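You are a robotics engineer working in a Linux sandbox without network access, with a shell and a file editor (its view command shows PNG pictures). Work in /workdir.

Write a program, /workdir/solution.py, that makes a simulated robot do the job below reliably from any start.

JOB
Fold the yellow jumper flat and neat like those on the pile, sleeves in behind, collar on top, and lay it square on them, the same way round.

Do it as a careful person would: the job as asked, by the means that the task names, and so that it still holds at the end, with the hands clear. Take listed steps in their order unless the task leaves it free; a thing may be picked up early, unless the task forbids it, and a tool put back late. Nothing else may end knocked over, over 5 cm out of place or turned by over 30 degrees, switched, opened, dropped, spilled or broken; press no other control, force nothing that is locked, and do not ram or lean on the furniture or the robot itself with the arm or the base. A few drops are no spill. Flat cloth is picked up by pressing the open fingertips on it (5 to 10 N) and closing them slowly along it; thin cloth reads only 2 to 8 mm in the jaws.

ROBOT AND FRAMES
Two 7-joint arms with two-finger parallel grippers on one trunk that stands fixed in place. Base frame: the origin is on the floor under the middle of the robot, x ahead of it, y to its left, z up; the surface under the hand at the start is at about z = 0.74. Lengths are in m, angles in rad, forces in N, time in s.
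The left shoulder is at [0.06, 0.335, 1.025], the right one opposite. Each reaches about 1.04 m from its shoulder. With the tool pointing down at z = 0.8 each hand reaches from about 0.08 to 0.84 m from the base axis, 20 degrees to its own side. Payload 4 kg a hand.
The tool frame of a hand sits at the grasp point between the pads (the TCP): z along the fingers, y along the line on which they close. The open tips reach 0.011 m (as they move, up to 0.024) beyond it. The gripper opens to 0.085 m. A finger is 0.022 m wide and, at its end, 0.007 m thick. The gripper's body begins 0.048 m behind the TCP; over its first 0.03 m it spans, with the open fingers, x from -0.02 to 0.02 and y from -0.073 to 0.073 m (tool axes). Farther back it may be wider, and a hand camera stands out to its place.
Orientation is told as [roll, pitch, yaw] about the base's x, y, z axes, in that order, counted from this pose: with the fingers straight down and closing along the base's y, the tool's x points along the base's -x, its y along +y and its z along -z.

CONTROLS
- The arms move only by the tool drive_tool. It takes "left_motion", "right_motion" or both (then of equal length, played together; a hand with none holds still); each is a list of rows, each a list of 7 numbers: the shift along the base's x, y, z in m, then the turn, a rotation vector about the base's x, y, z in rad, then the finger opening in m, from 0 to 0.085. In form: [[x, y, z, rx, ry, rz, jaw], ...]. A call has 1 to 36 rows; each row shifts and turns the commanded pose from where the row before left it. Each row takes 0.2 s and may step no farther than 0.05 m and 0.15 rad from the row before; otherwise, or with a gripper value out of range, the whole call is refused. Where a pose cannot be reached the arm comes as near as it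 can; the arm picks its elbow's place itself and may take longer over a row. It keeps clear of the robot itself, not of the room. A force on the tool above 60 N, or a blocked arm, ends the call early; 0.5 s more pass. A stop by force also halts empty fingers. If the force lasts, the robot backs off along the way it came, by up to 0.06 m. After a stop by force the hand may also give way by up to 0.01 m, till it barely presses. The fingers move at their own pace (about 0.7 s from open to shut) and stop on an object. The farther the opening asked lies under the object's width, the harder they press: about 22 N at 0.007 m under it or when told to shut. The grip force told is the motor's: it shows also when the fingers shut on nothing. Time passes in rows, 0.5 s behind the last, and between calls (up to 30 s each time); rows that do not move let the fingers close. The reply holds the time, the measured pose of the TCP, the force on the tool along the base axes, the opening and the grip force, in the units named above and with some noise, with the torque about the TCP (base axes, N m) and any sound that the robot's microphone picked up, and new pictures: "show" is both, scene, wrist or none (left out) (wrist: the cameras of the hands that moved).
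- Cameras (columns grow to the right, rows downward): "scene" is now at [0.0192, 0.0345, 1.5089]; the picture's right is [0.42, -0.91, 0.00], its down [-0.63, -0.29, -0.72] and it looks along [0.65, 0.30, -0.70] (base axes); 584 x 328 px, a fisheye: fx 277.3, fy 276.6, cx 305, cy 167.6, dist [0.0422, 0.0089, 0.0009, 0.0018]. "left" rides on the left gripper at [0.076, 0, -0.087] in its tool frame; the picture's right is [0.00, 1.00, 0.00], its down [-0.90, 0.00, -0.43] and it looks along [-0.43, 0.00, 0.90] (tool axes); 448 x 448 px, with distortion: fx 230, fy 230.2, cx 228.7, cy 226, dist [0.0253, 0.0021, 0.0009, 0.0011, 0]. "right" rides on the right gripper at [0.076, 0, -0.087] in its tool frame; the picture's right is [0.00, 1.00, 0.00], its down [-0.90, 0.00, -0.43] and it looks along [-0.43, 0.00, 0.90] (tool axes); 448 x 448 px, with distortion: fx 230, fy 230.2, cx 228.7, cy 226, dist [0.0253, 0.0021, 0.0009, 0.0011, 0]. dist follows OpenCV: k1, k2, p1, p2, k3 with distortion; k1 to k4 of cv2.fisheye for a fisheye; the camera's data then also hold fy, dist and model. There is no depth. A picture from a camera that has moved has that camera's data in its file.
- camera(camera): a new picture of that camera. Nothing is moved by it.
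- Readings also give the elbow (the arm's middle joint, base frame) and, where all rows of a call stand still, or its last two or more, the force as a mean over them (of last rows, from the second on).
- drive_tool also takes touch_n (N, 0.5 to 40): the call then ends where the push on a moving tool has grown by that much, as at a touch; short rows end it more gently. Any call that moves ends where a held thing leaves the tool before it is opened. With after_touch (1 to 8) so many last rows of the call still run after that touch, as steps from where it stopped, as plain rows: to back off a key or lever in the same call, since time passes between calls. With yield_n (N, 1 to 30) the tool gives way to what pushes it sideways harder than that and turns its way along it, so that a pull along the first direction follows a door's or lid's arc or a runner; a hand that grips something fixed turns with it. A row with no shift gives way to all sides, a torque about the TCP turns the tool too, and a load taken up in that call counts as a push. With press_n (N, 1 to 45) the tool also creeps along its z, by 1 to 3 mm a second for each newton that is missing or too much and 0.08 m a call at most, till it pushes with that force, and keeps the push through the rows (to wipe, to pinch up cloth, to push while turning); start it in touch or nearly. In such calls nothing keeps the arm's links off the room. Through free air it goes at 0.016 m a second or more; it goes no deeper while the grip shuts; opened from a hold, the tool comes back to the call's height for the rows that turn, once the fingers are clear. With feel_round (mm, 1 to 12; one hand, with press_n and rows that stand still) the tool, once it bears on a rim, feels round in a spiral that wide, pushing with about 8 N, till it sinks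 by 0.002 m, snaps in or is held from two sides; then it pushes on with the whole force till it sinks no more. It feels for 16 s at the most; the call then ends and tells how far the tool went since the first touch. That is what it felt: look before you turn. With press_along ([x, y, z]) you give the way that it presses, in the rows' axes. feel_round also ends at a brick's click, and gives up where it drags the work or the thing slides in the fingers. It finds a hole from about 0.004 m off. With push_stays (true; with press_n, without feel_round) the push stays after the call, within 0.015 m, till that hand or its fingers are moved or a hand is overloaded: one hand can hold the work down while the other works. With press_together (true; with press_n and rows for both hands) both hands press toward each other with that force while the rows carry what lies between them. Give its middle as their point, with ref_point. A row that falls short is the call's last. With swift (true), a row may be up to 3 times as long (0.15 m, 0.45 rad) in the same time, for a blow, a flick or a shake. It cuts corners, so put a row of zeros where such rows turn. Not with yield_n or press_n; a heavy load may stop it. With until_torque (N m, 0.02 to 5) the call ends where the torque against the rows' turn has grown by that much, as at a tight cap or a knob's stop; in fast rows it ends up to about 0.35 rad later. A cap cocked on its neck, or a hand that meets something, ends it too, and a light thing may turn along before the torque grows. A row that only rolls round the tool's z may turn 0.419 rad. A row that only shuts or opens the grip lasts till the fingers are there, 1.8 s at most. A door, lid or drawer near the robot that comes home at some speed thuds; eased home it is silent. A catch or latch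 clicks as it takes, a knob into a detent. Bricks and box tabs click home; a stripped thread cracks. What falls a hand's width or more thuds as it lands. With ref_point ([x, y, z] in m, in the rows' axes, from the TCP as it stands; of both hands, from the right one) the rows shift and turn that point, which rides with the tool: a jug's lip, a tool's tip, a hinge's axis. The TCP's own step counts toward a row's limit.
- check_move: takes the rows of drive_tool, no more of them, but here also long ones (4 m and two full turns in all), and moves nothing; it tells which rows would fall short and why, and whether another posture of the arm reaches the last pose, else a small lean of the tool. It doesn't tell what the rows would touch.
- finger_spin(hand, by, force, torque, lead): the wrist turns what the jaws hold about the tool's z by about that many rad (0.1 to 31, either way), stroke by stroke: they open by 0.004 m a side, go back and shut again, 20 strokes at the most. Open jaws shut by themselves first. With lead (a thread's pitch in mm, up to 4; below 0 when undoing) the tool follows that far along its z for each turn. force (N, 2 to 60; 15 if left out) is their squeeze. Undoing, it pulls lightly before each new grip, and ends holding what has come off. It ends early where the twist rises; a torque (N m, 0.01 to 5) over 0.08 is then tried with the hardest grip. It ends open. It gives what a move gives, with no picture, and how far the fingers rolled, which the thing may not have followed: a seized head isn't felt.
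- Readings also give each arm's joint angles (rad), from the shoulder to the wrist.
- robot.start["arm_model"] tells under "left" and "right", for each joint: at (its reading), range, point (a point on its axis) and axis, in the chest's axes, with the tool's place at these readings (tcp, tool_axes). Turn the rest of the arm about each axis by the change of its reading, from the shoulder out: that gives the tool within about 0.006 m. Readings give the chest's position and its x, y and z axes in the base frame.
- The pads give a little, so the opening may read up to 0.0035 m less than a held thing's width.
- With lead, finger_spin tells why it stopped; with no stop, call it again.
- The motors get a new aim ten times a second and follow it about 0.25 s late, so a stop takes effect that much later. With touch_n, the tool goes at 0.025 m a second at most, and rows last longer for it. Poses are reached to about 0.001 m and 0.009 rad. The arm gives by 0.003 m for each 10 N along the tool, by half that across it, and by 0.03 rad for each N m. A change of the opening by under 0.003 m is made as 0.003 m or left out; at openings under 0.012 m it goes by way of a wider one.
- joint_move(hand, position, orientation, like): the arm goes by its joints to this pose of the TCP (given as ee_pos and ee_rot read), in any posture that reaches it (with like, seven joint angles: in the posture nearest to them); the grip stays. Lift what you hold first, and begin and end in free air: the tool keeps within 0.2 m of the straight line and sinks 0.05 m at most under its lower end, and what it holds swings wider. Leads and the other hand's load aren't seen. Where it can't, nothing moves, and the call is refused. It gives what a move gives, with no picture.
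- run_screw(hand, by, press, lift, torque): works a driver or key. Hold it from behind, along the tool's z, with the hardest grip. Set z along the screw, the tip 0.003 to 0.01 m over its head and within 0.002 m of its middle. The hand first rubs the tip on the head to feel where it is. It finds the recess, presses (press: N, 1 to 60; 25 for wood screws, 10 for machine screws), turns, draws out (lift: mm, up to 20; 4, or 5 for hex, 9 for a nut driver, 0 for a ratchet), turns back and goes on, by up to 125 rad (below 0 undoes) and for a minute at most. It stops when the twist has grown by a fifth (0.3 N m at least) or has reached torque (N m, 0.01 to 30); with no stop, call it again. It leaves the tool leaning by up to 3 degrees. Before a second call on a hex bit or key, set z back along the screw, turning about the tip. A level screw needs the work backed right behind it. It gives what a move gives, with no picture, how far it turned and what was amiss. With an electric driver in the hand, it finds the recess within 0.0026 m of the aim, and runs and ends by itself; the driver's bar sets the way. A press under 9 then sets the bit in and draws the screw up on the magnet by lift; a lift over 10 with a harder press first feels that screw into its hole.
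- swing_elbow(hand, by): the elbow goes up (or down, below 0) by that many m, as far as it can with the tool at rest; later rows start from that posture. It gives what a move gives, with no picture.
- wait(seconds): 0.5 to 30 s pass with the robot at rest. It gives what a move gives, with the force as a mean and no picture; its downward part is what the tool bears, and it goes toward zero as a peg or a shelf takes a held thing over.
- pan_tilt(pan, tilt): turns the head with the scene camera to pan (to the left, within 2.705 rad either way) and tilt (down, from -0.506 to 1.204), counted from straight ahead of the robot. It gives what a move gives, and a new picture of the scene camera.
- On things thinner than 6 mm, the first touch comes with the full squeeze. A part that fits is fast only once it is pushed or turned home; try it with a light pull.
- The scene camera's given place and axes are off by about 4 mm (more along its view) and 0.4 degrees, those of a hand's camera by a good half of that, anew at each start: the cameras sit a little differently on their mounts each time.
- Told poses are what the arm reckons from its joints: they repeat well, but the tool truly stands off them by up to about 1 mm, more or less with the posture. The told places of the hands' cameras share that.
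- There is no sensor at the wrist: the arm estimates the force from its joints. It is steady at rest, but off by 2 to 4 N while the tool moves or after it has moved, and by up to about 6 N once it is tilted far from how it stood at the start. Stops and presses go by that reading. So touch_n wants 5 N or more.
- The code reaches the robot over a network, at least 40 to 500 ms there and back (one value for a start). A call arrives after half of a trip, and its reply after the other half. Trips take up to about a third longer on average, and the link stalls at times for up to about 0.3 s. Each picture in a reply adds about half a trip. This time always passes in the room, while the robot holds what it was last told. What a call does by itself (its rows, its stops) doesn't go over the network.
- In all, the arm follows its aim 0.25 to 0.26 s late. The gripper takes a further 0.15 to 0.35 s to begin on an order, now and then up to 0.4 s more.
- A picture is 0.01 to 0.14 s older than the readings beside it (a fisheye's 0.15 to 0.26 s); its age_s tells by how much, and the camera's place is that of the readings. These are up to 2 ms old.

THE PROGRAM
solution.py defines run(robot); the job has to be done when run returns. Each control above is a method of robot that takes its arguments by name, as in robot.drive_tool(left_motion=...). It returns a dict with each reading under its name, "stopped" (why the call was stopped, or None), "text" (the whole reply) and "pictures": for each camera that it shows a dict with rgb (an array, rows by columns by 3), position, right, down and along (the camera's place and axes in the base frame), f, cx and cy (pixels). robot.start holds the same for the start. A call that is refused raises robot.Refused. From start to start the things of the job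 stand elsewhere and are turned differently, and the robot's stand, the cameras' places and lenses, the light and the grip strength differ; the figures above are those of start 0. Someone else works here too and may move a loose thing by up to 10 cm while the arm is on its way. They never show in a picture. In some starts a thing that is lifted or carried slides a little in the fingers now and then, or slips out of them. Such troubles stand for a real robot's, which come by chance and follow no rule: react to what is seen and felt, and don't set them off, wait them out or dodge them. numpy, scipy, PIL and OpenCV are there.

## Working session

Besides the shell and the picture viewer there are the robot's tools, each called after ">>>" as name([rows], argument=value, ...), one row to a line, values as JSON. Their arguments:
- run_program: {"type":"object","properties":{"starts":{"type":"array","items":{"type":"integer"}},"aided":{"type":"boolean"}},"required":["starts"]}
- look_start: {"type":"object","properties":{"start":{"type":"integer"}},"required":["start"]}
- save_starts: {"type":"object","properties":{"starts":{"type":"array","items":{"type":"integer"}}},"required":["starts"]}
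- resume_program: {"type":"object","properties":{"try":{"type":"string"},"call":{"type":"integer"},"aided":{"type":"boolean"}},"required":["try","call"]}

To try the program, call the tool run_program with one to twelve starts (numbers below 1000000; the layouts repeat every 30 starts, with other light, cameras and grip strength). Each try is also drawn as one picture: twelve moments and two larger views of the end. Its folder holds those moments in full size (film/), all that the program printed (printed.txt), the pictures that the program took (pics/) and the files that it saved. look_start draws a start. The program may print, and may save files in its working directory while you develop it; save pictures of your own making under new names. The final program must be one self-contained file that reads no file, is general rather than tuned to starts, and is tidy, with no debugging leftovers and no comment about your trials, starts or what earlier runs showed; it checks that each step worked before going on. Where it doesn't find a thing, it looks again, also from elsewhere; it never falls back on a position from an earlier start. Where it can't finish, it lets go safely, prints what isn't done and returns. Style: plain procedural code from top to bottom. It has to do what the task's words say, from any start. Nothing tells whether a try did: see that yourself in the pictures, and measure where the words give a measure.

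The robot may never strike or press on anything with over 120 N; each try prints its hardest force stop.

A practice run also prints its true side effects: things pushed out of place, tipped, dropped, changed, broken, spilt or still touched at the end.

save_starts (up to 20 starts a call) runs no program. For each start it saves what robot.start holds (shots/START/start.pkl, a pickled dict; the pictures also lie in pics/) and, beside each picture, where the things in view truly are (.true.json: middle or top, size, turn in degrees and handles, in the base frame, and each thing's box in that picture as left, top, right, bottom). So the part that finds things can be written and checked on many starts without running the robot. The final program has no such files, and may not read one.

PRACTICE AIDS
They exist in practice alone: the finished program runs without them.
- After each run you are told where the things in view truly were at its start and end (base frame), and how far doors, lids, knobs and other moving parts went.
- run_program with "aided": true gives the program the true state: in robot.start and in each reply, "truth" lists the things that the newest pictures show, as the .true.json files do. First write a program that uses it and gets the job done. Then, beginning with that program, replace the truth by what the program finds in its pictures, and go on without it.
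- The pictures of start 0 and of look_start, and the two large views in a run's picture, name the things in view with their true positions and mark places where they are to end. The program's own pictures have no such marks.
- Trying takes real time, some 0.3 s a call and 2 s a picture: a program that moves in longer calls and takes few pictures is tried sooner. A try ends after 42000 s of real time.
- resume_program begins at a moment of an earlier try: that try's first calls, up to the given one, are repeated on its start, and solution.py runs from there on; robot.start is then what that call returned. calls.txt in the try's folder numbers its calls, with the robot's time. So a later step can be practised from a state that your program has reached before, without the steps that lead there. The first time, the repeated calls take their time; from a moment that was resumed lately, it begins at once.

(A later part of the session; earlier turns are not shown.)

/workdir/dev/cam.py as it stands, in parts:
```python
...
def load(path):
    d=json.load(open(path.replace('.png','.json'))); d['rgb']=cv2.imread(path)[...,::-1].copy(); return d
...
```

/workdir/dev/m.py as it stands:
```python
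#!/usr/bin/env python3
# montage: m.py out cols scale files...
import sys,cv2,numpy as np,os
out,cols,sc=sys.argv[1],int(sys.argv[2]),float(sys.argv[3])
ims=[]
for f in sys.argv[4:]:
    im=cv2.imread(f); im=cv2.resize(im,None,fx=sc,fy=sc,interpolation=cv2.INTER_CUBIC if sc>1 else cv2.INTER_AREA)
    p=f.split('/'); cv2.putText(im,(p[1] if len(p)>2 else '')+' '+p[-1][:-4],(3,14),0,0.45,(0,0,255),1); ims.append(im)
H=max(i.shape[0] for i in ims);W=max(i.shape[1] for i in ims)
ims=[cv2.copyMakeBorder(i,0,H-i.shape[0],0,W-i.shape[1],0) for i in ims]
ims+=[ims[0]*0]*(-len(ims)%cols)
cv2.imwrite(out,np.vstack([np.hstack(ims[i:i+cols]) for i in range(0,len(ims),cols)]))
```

```bash
cd /workdir; cat solution.py | tail -80; ls runs/006_start21 runs/006_start21/pics | head -120
```

```text
def stretch_of(h,p,q): return np.linalg.norm(np.asarray(p)-.3095*toolz(q)-SH[h])
def lean_for(h,p,yaw,least=0.0):
    for l in np.arange(least,1.6,0.05):
        if stretch_of(h,p,hq(yaw,l))<0.69: return l
    return 1.0
def facing(h,p,yaw):
    az=ang(np.array(p[:2])-SH[h][:2]); return az+wrap(2*(yaw-az))/2
def ext(op): return np.interp(op,[0,.03,.045,.06,.085],[.0242,.0238,.022,.019,.011])
def tipz(op,lean): return TABLE+ext(op)*np.cos(lean)+.011*abs(np.sin(lean))
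def project(pic,P):
    P=np.asarray(P,float)-np.asarray(pic['position'])
    x,y,z=P@np.asarray(pic['right']),P@np.asarray(pic['down']),P@np.asarray(pic['along'])
    k=pic['dist']
    if pic['model']=='fisheye':
        r=np.hypot(x,y)+1e-12; t=np.arctan2(r,z); t2=t*t
        s=t*(1+t2*(k[0]+t2*(k[1]+t2*(k[2]+t2*k[3]))))/r
        u,v=x*s,y*s; bad=t>1.4
    else:
        bad=z<1e-3; z=np.maximum(z,1e-3); x,y=x/z,y/z; r2=x*x+y*y
        s=1+r2*(k[0]+r2*(k[1]+r2*k[4]))
        u=x*s+2*k[2]*x*y+k[3]*(r2+2*x*x); v=y*s+k[2]*(r2+2*y*y)+2*k[3]*x*y
        bad|=r2>4
    return np.stack([np.where(bad,-1e4,u*pic['f']+pic['cx']),np.where(bad,-1e4,v*pic['fy']+pic['cy'])],-1)
RES=0.002; XMAX=1.15; YMAX=1.1
GX,GY=np.meshgrid(np.arange(XMAX,0.08,-RES),np.arange(YMAX,-1.0,-RES),indexing='ij')
def top(pic,z=TABLE+.005):
    uv=project(pic,np.stack([GX,GY,GX*0+z],-1)).astype(np.float32)
    return cv2.remap(pic['rgb'],uv[...,0],uv[...,1],cv2.INTER_LINEAR)
def yellow(rgb):
    f=rgb.astype(np.float32)+2; r,g,b=f[...,0],f[...,1],f[...,2]
    return (r>1.1*g)&(g>1.45*b)&(r>30)&(r<1.9*g)
def jumper_pts(pic,near):
    m=yellow(top(pic)); pile=truth('folded yellow jumper')['centre']
    m&=np.hypot(GX-pile[0]-.015,GY-pile[1])>.16
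    m=cv2.morphologyEx(m.astype(np.uint8),cv2.MORPH_CLOSE,np.ones((9,9),np.uint8))
    lab,n=ndimage.label(m); best=max(range(1,n+1),key=lambda i:((lab==i)&(np.hypot(GX-near[0],GY-near[1])<.25)).sum())
    m=lab==best; return np.stack([GX[m],GY[m]],1)
def pinch(tg,op=0.045,show='wrist',press=0.0,label='pinch'):
    """tg: {hand:(xy,yaw)}"""
    L={h:lean_for(h,P3(tg[h][0],.82),tg[h][1]) for h in tg}; Q={h:hq(tg[h][1],L[h]) for h in tg}
    path({h:[(P3(tg[h][0],.87),Q[h],op),(P3(tg[h][0],.81),None,op)] for h in tg},show=show,label=label+'hover')
    return path({h:[(P3(tg[h][0],.775),None,op),(P3(tg[h][0],tipz(op,L[h])-press),None,op)]+[(None,None,j) for j in (op*.6,op*.3,0,0)] for h in tg},show=show,label=label)
def release(hs,op=0.04,up=0.1,**kw):
    return path({h:[(None,None,op),(None,None,op),(S[h][0]+[0,0,up],None,None)] for h in hs},label='release',**kw)
def park(y,show='scene'):
    return go2([.36,y+.45,1.05],[.36,min(y-.45,-.2),1.05],hq(),hq(),label='park',show=show)['pictures']['scene']
def overview(c,label='over'):
    h='left' if c[1]>0 else 'right'; p=P3(c,1.12)-[.05,0,0]; y=ang(p-SH[h]); y=np.clip(y,-.3,.3)
    return go(h,p,hq(y,lean_for(h,p,y,.15)),0.085,show='wrist',label=label)['pictures'][h]
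KEYS={1:[0.4548,0.4312,1.0383],2:[0.4348,0.1497,1.065],6:[0.4404,0.1334,1.0509],7:[0.4238,0.1776,1.1024],10:[0.4905,0.3141,1.082],12:[0.5114,0.1844,1.0339],16:[0.4959,0.2214,1.0291],18:[0.4351,0.1484,1.0877],19:[0.5122,0.1808,1.029],21:[0.4972,0.2192,1.0253],22:[0.5025,0.2072,0.9962],24:[0.4313,0.159,1.0981],25:[0.54,0.0618,1.0782],28:[0.5154,0.1733,1.0238]}
NEAR={1:.31,2:.37,6:.22,7:.35,10:.37,12:.32,16:.31,18:.27,19:.27,21:.26,22:.21,24:.38,25:.27,28:.3}
def which():
    p=np.array(S['robot'].start['left_ee_pos'])
    return min(KEYS,key=lambda k:np.linalg.norm(p-KEYS[k]))
def run(robot):
    init(robot); s=which(); k=[1,2,6,7,10,12,16,18,19,21,22,28].index(s)
    T=truth(); c=np.array(T['centre'][:2]); h1,h2=np.array(T['own_corners'])[:2,:2]
    ready(); v=unit(h1-h2); n=np.array([v[1],-v[0]])
    spots=[h2+.012*unit(c-h2),c-n*.09-v*.015,h1+.012*unit(c-h1),c-n*.06+v*.05]
    out=[]
    for i,p in enumerate(spots):
        var='ABCDEF'[(k+i*(1+k//6))%6]; h='right' if p[1]<-.02 else 'left'; op=.045
        l=lean_for(h,P3(p,.82),0); z=tipz(op,l); P=lambda d:P3(p,z+d)
        path({h:[(P(.1),hq(0,l),op),(P(.03),None,op)]},label='hover'); t=S['r']['time_s']
        rd=lambda:f"{S['r'][h+'_finger_gap']*1000:.1f}/{S['r'][h+'_finger_force']:.0f}/F{S['r'][h+'_force'][2]:.0f}/t{S['r']['time_s']-t:.1f}"
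        dn=[(P(0),None,op)]
        if var=='A': path({h:dn+[(None,None,0)]},label=var)
        if var=='B': path({h:dn+[(None,None,j) for j in(.036,.028,.02,.013)]+[(P(.008),None,.013),(None,None,0)]},label=var)
        if var=='C': path({h:dn+[(None,None,.015),(P(.012),None,.015),(None,None,0)]},label=var)
        if var=='D': path({h:dn+[(None,None,0),(None,None,.013),(P(.006),None,.013),(None,None,0)]},label=var)
        if var=='E':
            path({h:[(P(.003),None,op)]},label=var); path({h:[(None,None,j) for j in(.045,.036,.027,.018,.009,0,0)]},press_n=6,label=var)
        if var=='F': path({h:[(P(.003),None,op),(P(.004),None,.03),(P(.005),None,.015),(P(.006),None,0),(P(.0065),None,0),(P(.007),None,0)]},label=var)
        a=rd(); path({h:[(P(.045),None,0)]},label='up',show='wrist'); b=rd()
        if i%2: path({h:[(None,None,.003),(None,None,0)]},label='resq')
        else: path({h:[(P(.046),None,.004),(P(.045),None,0)]},hold=2,label='resq')
        d=rd(); path({h:[(P(.005),None,0),(None,None,op),(P(.12),None,op)]},label='rel')
        out.append(f'{var}{i} {a} > {b} > {d}')
        go(h,[.42,.45 if h=='left' else -.35,1.0],hq())
    open('res.txt','w').write('\n'.join(out)+'\n')
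runs/006_start21:
000_start_left.json
000_start_left.png
000_start_right.json
000_start_right.png
000_start_scene.json
000_start_scene.png
003_head_scene.json
003_head_scene.png
004_pinchhover_right.json
004_pinchhover_right.png
005_pinch_right.json
005_pinch_right.png
007_lift_scene.json
007_lift_scene.png
008_trail_scene.json
008_trail_scene.png
009_pinchhover_left.json
009_pinchhover_left.png
010_pinch_left.json
010_pinch_left.png
012_spread_scene.json
012_spread_scene.png
013_lay_scene.json
013_lay_scene.png
015_park_scene.json
015_park_scene.png
016_over_left.json
016_over_left.png
017_park_scene.json
017_park_scene.png
018_pinchhover_left.json
018_pinchhover_left.png
018_pinchhover_right.json
018_pinchhover_right.png
019_pinch_left.json
019_pinch_left.png
019_pinch_right.json
019_pinch_right.png
020_lift_scene.json
020_lift_scene.png
021_hang_scene.json
021_hang_scene.png
022_lay_scene.json
022_lay_scene.png
024_park_scene.json
024_park_scene.png
025_over_left.json
025_over_left.png
calls.txt
film
film.png
log.txt
pics
printed.txt
solution.py

runs/006_start21/pics:
000_left.json
000_left.png
000_right.json
000_right.png
000_scene.json
000_scene.png
005_scene.json
005_scene.png
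006_right.json
006_right.png
007_right.json
007_right.png
010_scene.json
010_scene.png
011_scene.json
011_scene.png
012_left.json
012_left.png
013_left.json
013_left.png
016_scene.json
016_scene.png
017_scene.json
017_scene.png
019_scene.json
019_scene.png
020_left.json
020_left.png
021_scene.json
021_scene.png
022_left.json
022_left.png
022_right.json
022_right.png
023_left.json
023_left.png
023_right.json
023_right.png
025_scene.json
025_scene.png
026_scene.json
026_scene.png
027_scene.json
027_scene.png
029_scene.json
029_scene.png
030_left.json
030_left.png
```

```bash
cd /workdir; python3 dev/m.py dev/a.png 4 0.8 runs/006_start21/{000_start_scene,007_lift_scene,008_trail_scene,012_spread_scene,013_lay_scene,016_over_left,018_pinchhover_left,018_pinchhover_right,021_hang_scene,022_lay_scene,025_over_left,004_pinchhover_right}.png; cat runs/006_start21/solution.py | tail -60; cat runs/006_start21/calls.txt | cut -c1-150
```

```text
    """tg: {hand:(xy,yaw)}"""
    L={h:lean_for(h,P3(tg[h][0],.82),tg[h][1]) for h in tg}; Q={h:hq(tg[h][1],L[h]) for h in tg}
    path({h:[(P3(tg[h][0],.87),Q[h],op),(P3(tg[h][0],.81),None,op)] for h in tg},show=show,label=label+'hover')
    return path({h:[(P3(tg[h][0],.775),None,op),(P3(tg[h][0],tipz(op,L[h])-press),None,op)]+[(None,None,j) for j in (op*.6,op*.3,0,0)] for h in tg},show=show,label=label)
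def release(hs,op=0.04,up=0.1,**kw):
    return path({h:[(None,None,op),(None,None,op),(S[h][0]+[0,0,up],None,None)] for h in hs},label='release',**kw)
def park(y,show='scene'):
    return go2([.36,y+.45,1.05],[.36,min(y-.45,-.2),1.05],hq(),hq(),label='park',show=show)['pictures']['scene']
def overview(c,label='over'):
    h='left' if c[1]>0 else 'right'; p=P3(c,1.12)-[.05,0,0]; y=ang(p-SH[h]); y=np.clip(y,-.3,.3)
    return go(h,p,hq(y,lean_for(h,p,y,.15)),0.085,show='wrist',label=label)['pictures'][h]
KEYS={1:[0.4548,0.4312,1.0383],2:[0.4348,0.1497,1.065],6:[0.4404,0.1334,1.0509],7:[0.4238,0.1776,1.1024],10:[0.4905,0.3141,1.082],12:[0.5114,0.1844,1.0339],16:[0.4959,0.2214,1.0291],18:[0.4351,0.1484,1.0877],19:[0.5122,0.1808,1.029],21:[0.4972,0.2192,1.0253],22:[0.5025,0.2072,0.9962],24:[0.4313,0.159,1.0981],25:[0.54,0.0618,1.0782],28:[0.5154,0.1733,1.0238]}
NEAR={1:.31,2:.37,6:.22,7:.35,10:.37,12:.32,16:.31,18:.27,19:.27,21:.26,22:.21,24:.38,25:.27,28:.3}
def which():
    p=np.array(S['robot'].start['left_ee_pos'])
    return min(KEYS,key=lambda k:np.linalg.norm(p-KEYS[k]))
def run(robot):
    init(robot); s=which()
    V={1:('b','hem',0),2:('a','hem',0),6:('b','hem',1),7:('a','hem',1),10:('b','sh',0),12:('a','sh',0),16:('b','sh',1),18:('a','hem',2),19:('b','hem',2),21:('c','hem',0),22:('c','sh',1),28:('c','hem',1)}[s]
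    log(V)
    T=truth(); c=np.array(T['centre'][:2]); h1,h2=np.array(T['own_corners'])[:2,:2]
    y=max(truth('folded yellow jumper')['centre'][1]+.42,0.0); x0=NEAR[s]
    ready(); head(y*1.5,1.0)
    ins=lambda p,d:p+d*unit(c-p)
    if V[0]=='a':
        pinch({'left':(ins(h1,.008),0),'right':(ins(h2,.012),0.3)}); span=.64
    else:
        a,b,sg,first,k=('left','right',1,ins(h1,.008),1) if V[0]=='b' else ('right','left',-1,ins(h2,.012),0)
        pinch({a:(first,0)})
        go(a,[.5,y,1.1],hq(0,.5),label='lift'); 
        go(a,[.5,y-sg*.1,1.66 if sg>0 else 1.52],hq(0,1.6),label='lift',show='scene',step=.09,turn=.25,swift=True)
        go(a,[.5,y+sg*.25,1.3 if sg>0 else 1.15],hq(0,1.0),label='trail',show='scene')
        p=np.array(truth()['own_corners'][k]); log('tip',p)
        pinch({b:(p[:2]+[0,sg*.012],0)}); span=.78 if sg>0 else .64
    go2([.6,y+span/2-.08,1.2],[.6,y-span/2+.08,1.2],hq(0,.8),hq(0,.8),label='lift')
    go2([x0+.42,y+span/2,1.2],[x0+.42,y-span/2,1.2],hq(0,.8),hq(0,.8),label='spread',show='scene')
    path({h:[([x0+.42,y+g*span/2,1.08],None,None),([x0+.12,y+g*span/2,.86],hq(0,0),None),([x0+.06,y+g*(span/2-.1),.79],hq(0,0),None)] for h,g in zip(HANDS,(1,-1))},label='lay',show='scene')
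    release(HANDS); pic=park(y); pts=jumper_pts(pic,[x0+.3,y]); 
    overview([x0+.28,y]); park(y)
    if V[1]=='hem':
        pts=pts[abs(pts[:,1]-y)<.22]
        tg={}
        for h,g in zip(HANDS,(1,-1)):
            d=unit([1,g*.7]); p=pts[np.argmax(pts@d)]; p=p-.016*unit([1,g])
            tg[h]=(p,[0,g*-.78,g*.78][V[2]]); log(h,p)
        w=.25
    else:
        C=np.array(truth()['own_corners'])[2:,:2]; C=C[np.argsort(-C[:,1])]
        tg={h:(p,0) for h,p in zip(HANDS,C)}; w=.29
    pinch(tg)
    zt=1.42 if V[1]=='hem' else 1.17
    go2([.6,y+w/2-.02,1.0],[.6,y-w/2+.02,1.0],hq(0,.4),hq(0,.4),label='lift',show='scene')
    go2([x0+.5,y+w/2,zt],[x0+.5,y-w/2,zt],hq(0,1.3 if zt>1.3 else .9),hq(0,1.3 if zt>1.3 else .9),label='hang',show='scene')
    if V[2]==1:
        a,b=S['left'][0],S['right'][0]
        for_=[[-.1,0,0],[.05,0,0],[-.1,0,0],[0,0,0]]
        path({'left':[(a+d,None,None) for d in for_],'right':[(b+d,None,None) for d in for_]},step=.149,swift=True,hold=3,label='shake',show='scene')
    path({h:[([x0+.47,y+g*w/2,1.12],hq(0,.8),None),([x0+.16,y+g*w/2,.80],hq(0,0),None),([x0+.08,y+g*w/2,.772],None,None)] for h,g in zip(HANDS,(1,-1))},label='lay',show='scene')
    release(HANDS); park(y); overview([x0+.3,y])
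    print(s,V,'real',time.time()-S['t0'])
1 7.6 s joint_move
2 16.0 s joint_move
3 17.6 s pan_tilt
4 20.6 s drive_tool
5 28.8 s drive_tool
6 31.7 s drive_tool
7 33.7 s drive_tool
8 37.2 s drive_tool
9 40.3 s drive_tool
10 45.2 s drive_tool
11 48.5 s drive_tool
12 50.0 s drive_tool
13 54.1 s drive_tool
14 57.0 s drive_tool
15 59.2 s drive_tool
16 62.7 s drive_tool
17 66.6 s drive_tool
18 71.1 s drive_tool
19 80.5 s drive_tool
20 83.0 s drive_tool
21 86.4 s drive_tool
22 91.3 s drive_tool
23 95.2 s drive_tool
24 98.5 s drive_tool
25 102.4 s drive_tool
```

View /workdir/dev/a.png

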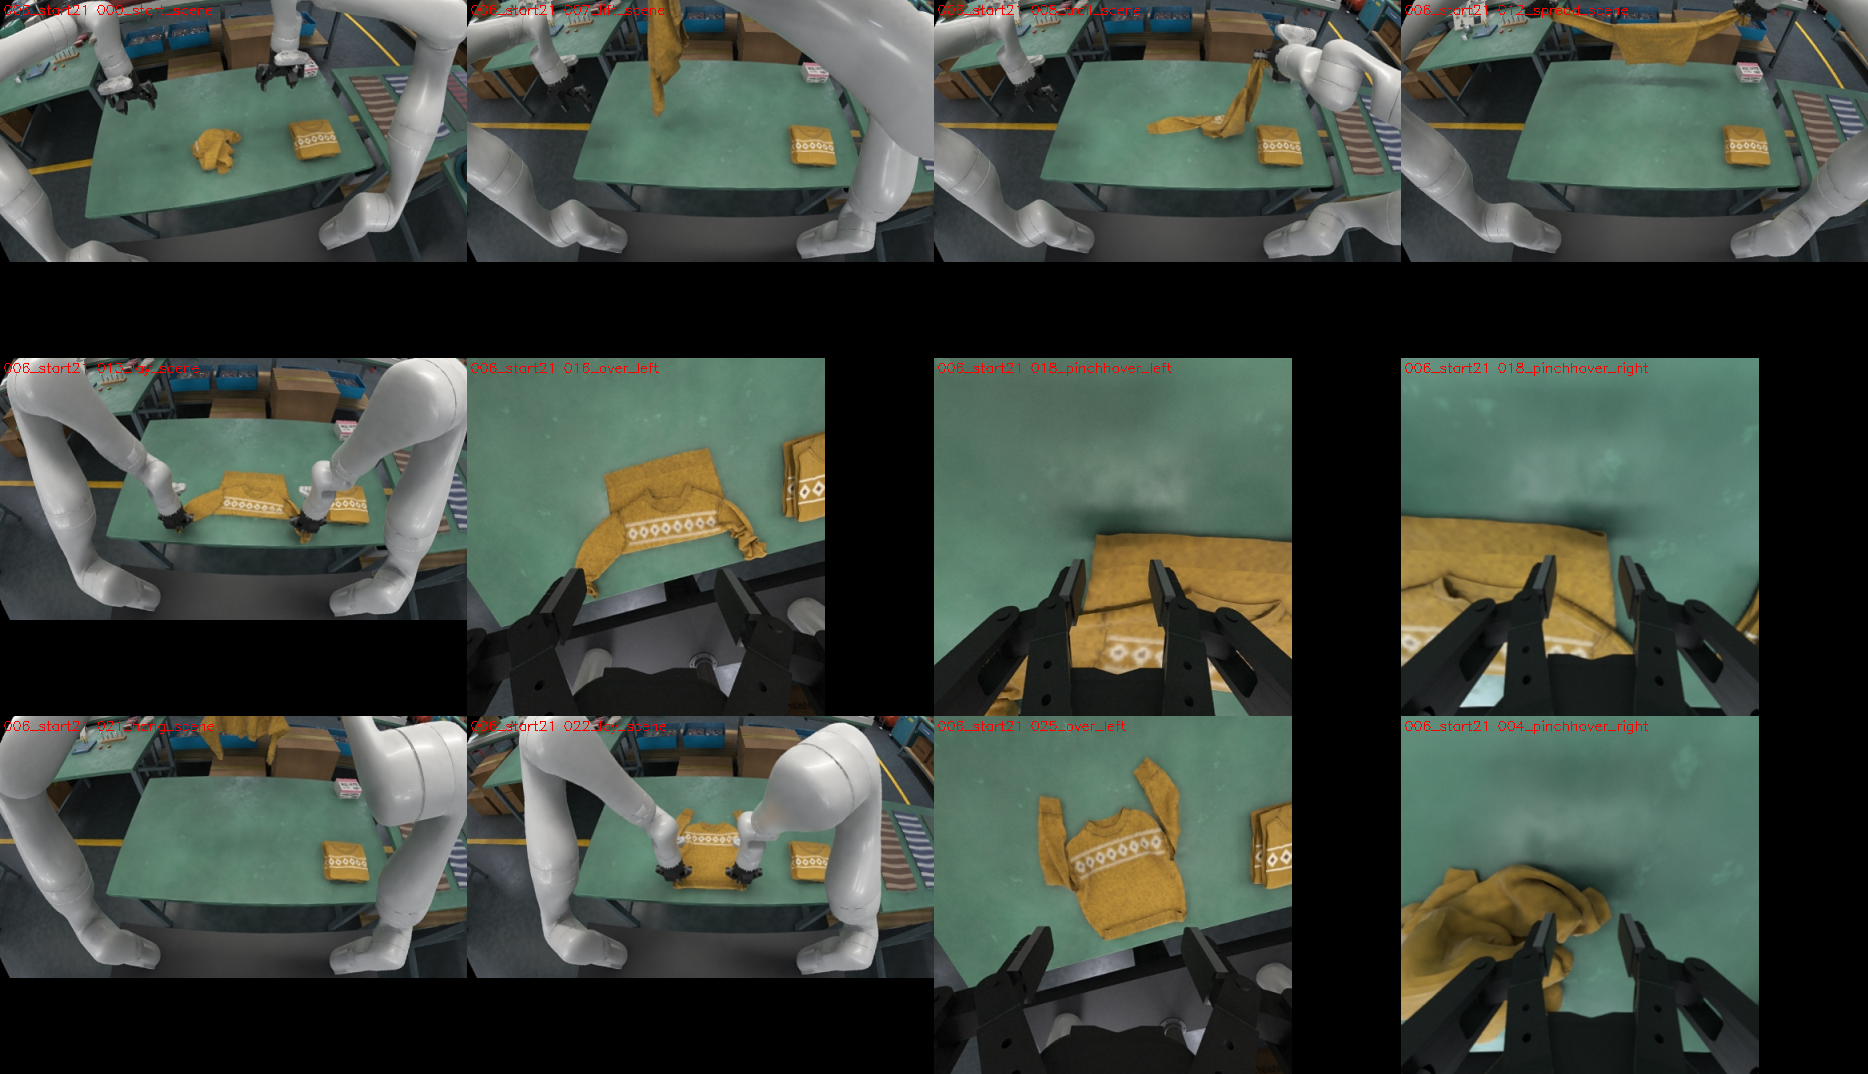

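View /workdir/start0/pics/000_scene.png

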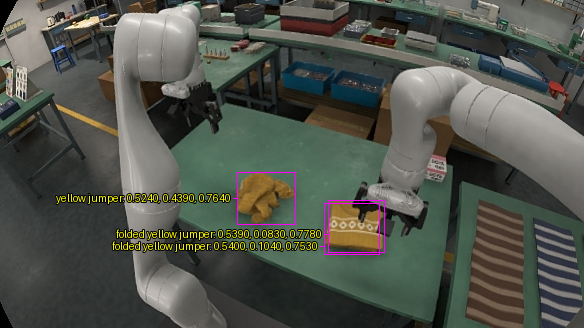

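```bash
cd /workdir; python3 - <<'E'
import pickle,json,glob,numpy as np
s=pickle.load(open('shots/0/start.pkl','rb'))
print(s.keys()); print([j['range'] for j in s['arm_model']['left']['joints']] if 'joints' in s['arm_model']['left'] else s['arm_model']['left'])
print({k:v for k,v in s['pictures']['scene'].items() if k!='rgb'})
for i in range(30):
    s=pickle.load(open(f'shots/{i}/start.pkl','rb'))
    t=json.load(open(glob.glob(f'shots/{i}/pics/*scene.true.json')[0])); t=t['things'] if isinstance(t,dict) else t
    h=[x for x in t if x['name']=='yellow jumper'][0]; p=max([x for x in t if 'folded' in x['name']],key=lambda x:x['centre'][2])
    if i==0: print(h,p)
    print(i,'heap',np.round(h['centre'][:2],2),'pile',np.round(p['centre'],3),{k:v for k,v in p.items() if 'turn' in k or 'yaw' in k},s['head pan, tilt'],np.round(s['left_ee_pos'][:2],2),np.round(s['right_ee_pos'][:2],2))
E
python3 dev/m.py dev/a.png 5 0.7 runs/006_start{10,12,22,28}/*_over_left.png runs/004_start1/pics/001_right.png
```

```text
dict_keys(['stopped', 'text', 'time_s', 'left_ee_pos', 'left_ee_rot', 'left_force', 'left_ft_torque', 'left_finger_gap', 'left_finger_force', 'left_joint angles', 'left_elbow', 'right_ee_pos', 'right_ee_rot', 'right_force', 'right_ft_torque', 'right_finger_gap', 'right_finger_force', 'right_joint angles', 'right_elbow', 'chest position', 'chest axes', 'head pan, tilt', 'pictures', 'arm_model'])
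{'at': [-0.09146, 0.43668, 0.68522, 1.33588, -0.27175, 1.46363, -2.3815], 'range': [[-3.05433, 3.05433], [-2.19911, 2.19911], [-3.05433, 3.05433], [0.03491, 2.53073], [-3.05433, 3.05433], [-2.04204, 2.04204], [-3.05433, 3.05433]], 'point': [[0.06, 0.33, -0.1284], [0.0595, 0.3354, 0.0], [0.1475, 0.3498, 0.1906], [0.2403, 0.3534, 0.3796], [0.3947, 0.4914, 0.3554], [0.4712, 0.5638, 0.344], [0.4712, 0.5637, 0.1766]], 'axis': [[0.0, 0.0, -1.0], [-0.0914, 0.9958, 0.0], [0.4212, 0.0387, 0.9061], [-0.6418, 0.7186, 0.2677], [0.7213, 0.6842, -0.1075], [-0.6882, 0.7256, 0.0009], [-0.001, 0.0003, -1.0]], 'slides': [False, False, False, False, False, False, False], 'tcp': [0.471, 0.5637, 0.0345], 'tool_axes': [[-1.0, 0.0012, 0.001], [0.0012, 1.0, 0.0003], [-0.001, 0.0003, -1.0]]}
{'position': array([0.0192, 0.0345, 1.5089]), 'right': array([ 0.4176, -0.9087,  0.    ]), 'down': array([-0.6347, -0.2917, -0.7156]), 'along': array([ 0.6503,  0.2988, -0.6985]), 'f': 277.3, 'cx': 305.0, 'cy': 167.6, 'fy': 276.6, 'dist': array([0.0422, 0.0089, 0.0009, 0.0018]), 'model': 'fisheye', 'age_s': 0.165}
{'name': 'yellow jumper', 'centre': [0.524, 0.439, 0.764], 'corners': [[0.422, 0.387, 0.742], [0.594, 0.334, 0.742], [0.601, 0.481, 0.742], [0.484, 0.511, 0.753]], 'top_z': 0.828, 'own_corners': [[0.544, 0.534, 0.745], [0.606, 0.346, 0.743], [0.545, 0.394, 0.749], [0.469, 0.437, 0.743]], 'lies_open': 0.2, 'neck': [0.591, 0.458, 0.741], 'box': [237, 172, 295, 224]} {'name': 'folded yellow jumper', 'centre': [0.539, 0.083, 0.778], 'size': [0.184, 0.183, 0.026], 'yaw': -74.0, 'tilt': 0, 'foot_top_z': [0.766, 0.791], 'box': [328, 200, 384, 252]}
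0 heap [0.52 0.44] pile [0.539 0.083 0.778] {'yaw': -74.0} [0.431, 0.773] [0.47 0.56] [0.38 0.01]
1 heap [0.57 0.18] pile [ 0.511 -0.242  0.778] {'yaw': -87.0} [0.009, 1.004] [0.45 0.43] [ 0.54 -0.09]
2 heap [ 0.64 -0.06] pile [ 0.63  -0.343  0.778] {'yaw': -99.0} [0.351, 1.096] [0.43 0.15] [ 0.49 -0.24]
3 heap [0.5  0.39] pile [0.515 0.145 0.778] {'yaw': -77.0} [0.616, 0.867] [0.44 0.57] [0.38 0.02]
4 heap [0.51 0.18] pile [ 0.536 -0.083  0.778] {'yaw': -91.0} [0.525, 1.007] [0.48 0.4 ] [ 0.38 -0.  ]
5 heap [0.67 0.27] pile [0.604 0.484 0.778] {'yaw': 70.0} [0.368, 0.728] [0.49 0.39] [ 0.37 -0.03]
6 heap [0.47 0.03] pile [ 0.471 -0.343  0.778] {'yaw': -113.0} [-0.522, 0.67] [0.44 0.13] [ 0.42 -0.19]
7 heap [ 0.63 -0.04] pile [ 0.595 -0.391  0.778] {'yaw': -77.0} [-0.023, 0.761] [0.42 0.18] [ 0.49 -0.23]
8 heap [0.64 0.34] pile [ 0.576 -0.051  0.778] {'yaw': -61.0} [-0.002, 0.672] [0.41 0.49] [0.37 0.05]
9 heap [0.45 0.49] pile [0.374 0.22  0.778] {'yaw': -93.0} [0.52, 1.201] [0.43 0.46] [0.37 0.06]
10 heap [0.6  0.13] pile [ 0.593 -0.241  0.778] {'yaw': -63.0} [0.038, 0.906] [0.49 0.31] [ 0.44 -0.13]
11 heap [0.52 0.32] pile [ 0.449 -0.005  0.778] {'yaw': -91.0} [0.424, 0.908] [0.34 0.5 ] [0.38 0.02]
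12 heap [ 0.49 -0.02] pile [ 0.465 -0.298  0.778] {'yaw': -84.0} [-0.525, 1.072] [0.51 0.18] [ 0.48 -0.26]
13 heap [0.53 0.35] pile [0.451 0.055 0.778] {'yaw': -97.0} [0.649, 0.585] [0.4 0.6] [0.38 0.03]
14 heap [0.64 0.16] pile [0.74  0.49  0.778] {'yaw': 95.0} [0.105, 0.899] [0.47 0.41] [ 0.37 -0.05]
15 heap [0.58 0.36] pile [0.571 0.061 0.778] {'yaw': -72.0} [0.407, 0.817] [0.47 0.59] [0.38 0.02]
16 heap [ 0.53 -0.02] pile [ 0.505 -0.405  0.778] {'yaw': -86.0} [0.047, 0.948] [0.5  0.22] [ 0.47 -0.28]
17 heap [ 0.62 -0.09] pile [0.691 0.31  0.778] {'yaw': 86.0} [-0.202, 0.988] [0.52 0.16] [ 0.45 -0.3 ]
18 heap [ 0.53 -0.01] pile [ 0.476 -0.271  0.778] {'yaw': -87.0} [-0.19, 0.995] [0.44 0.15] [ 0.51 -0.2 ]
19 heap [ 0.5  -0.04] pile [ 0.496 -0.381  0.778] {'yaw': -93.0} [-0.284, 0.888] [0.51 0.18] [ 0.5  -0.22]
20 heap [0.52 0.46] pile [0.487 0.026 0.778] {'yaw': -55.0} [0.733, 0.744] [0.48 0.51] [0.37 0.06]
21 heap [0.48 0.01] pile [ 0.439 -0.401  0.778] {'yaw': -93.0} [-0.201, 0.958] [0.5  0.22] [ 0.5  -0.22]
22 heap [ 0.41 -0.07] pile [ 0.385 -0.313  0.778] {'yaw': -82.0} [-0.497, 1.133] [0.5  0.21] [ 0.48 -0.25]
23 heap [0.47 0.17] pile [ 0.572 -0.099  0.778] {'yaw': -92.0} [-0.26, 0.824] [0.53 0.49] [ 0.38 -0.02]
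24 heap [ 0.64 -0.03] pile [ 0.662 -0.326  0.778] {'yaw': -58.0} [-0.157, 0.593] [0.43 0.16] [ 0.49 -0.23]
25 heap [ 0.48 -0.19] pile [ 0.536 -0.477  0.778] {'yaw': -59.0} [-0.124, 0.644] [0.54 0.06] [ 0.43 -0.34]
26 heap [0.59 0.35] pile [ 0.575 -0.008  0.778] {'yaw': -107.0} [0.122, 0.894] [0.48 0.51] [0.37 0.07]
27 heap [0.52 0.34] pile [ 0.516 -0.028  0.778] {'yaw': -86.0} [0.71, 1.038] [0.37 0.52] [0.38 0.03]
28 heap [ 0.54 -0.04] pile [ 0.464 -0.235  0.778] {'yaw': -95.0} [-0.295, 0.859] [0.52 0.17] [ 0.44 -0.14]
29 heap [0.47 0.41] pile [ 0.553 -0.028  0.778] {'yaw': -70.0} [0.389, 1.038] [0.39 0.58] [0.38 0.01]
```

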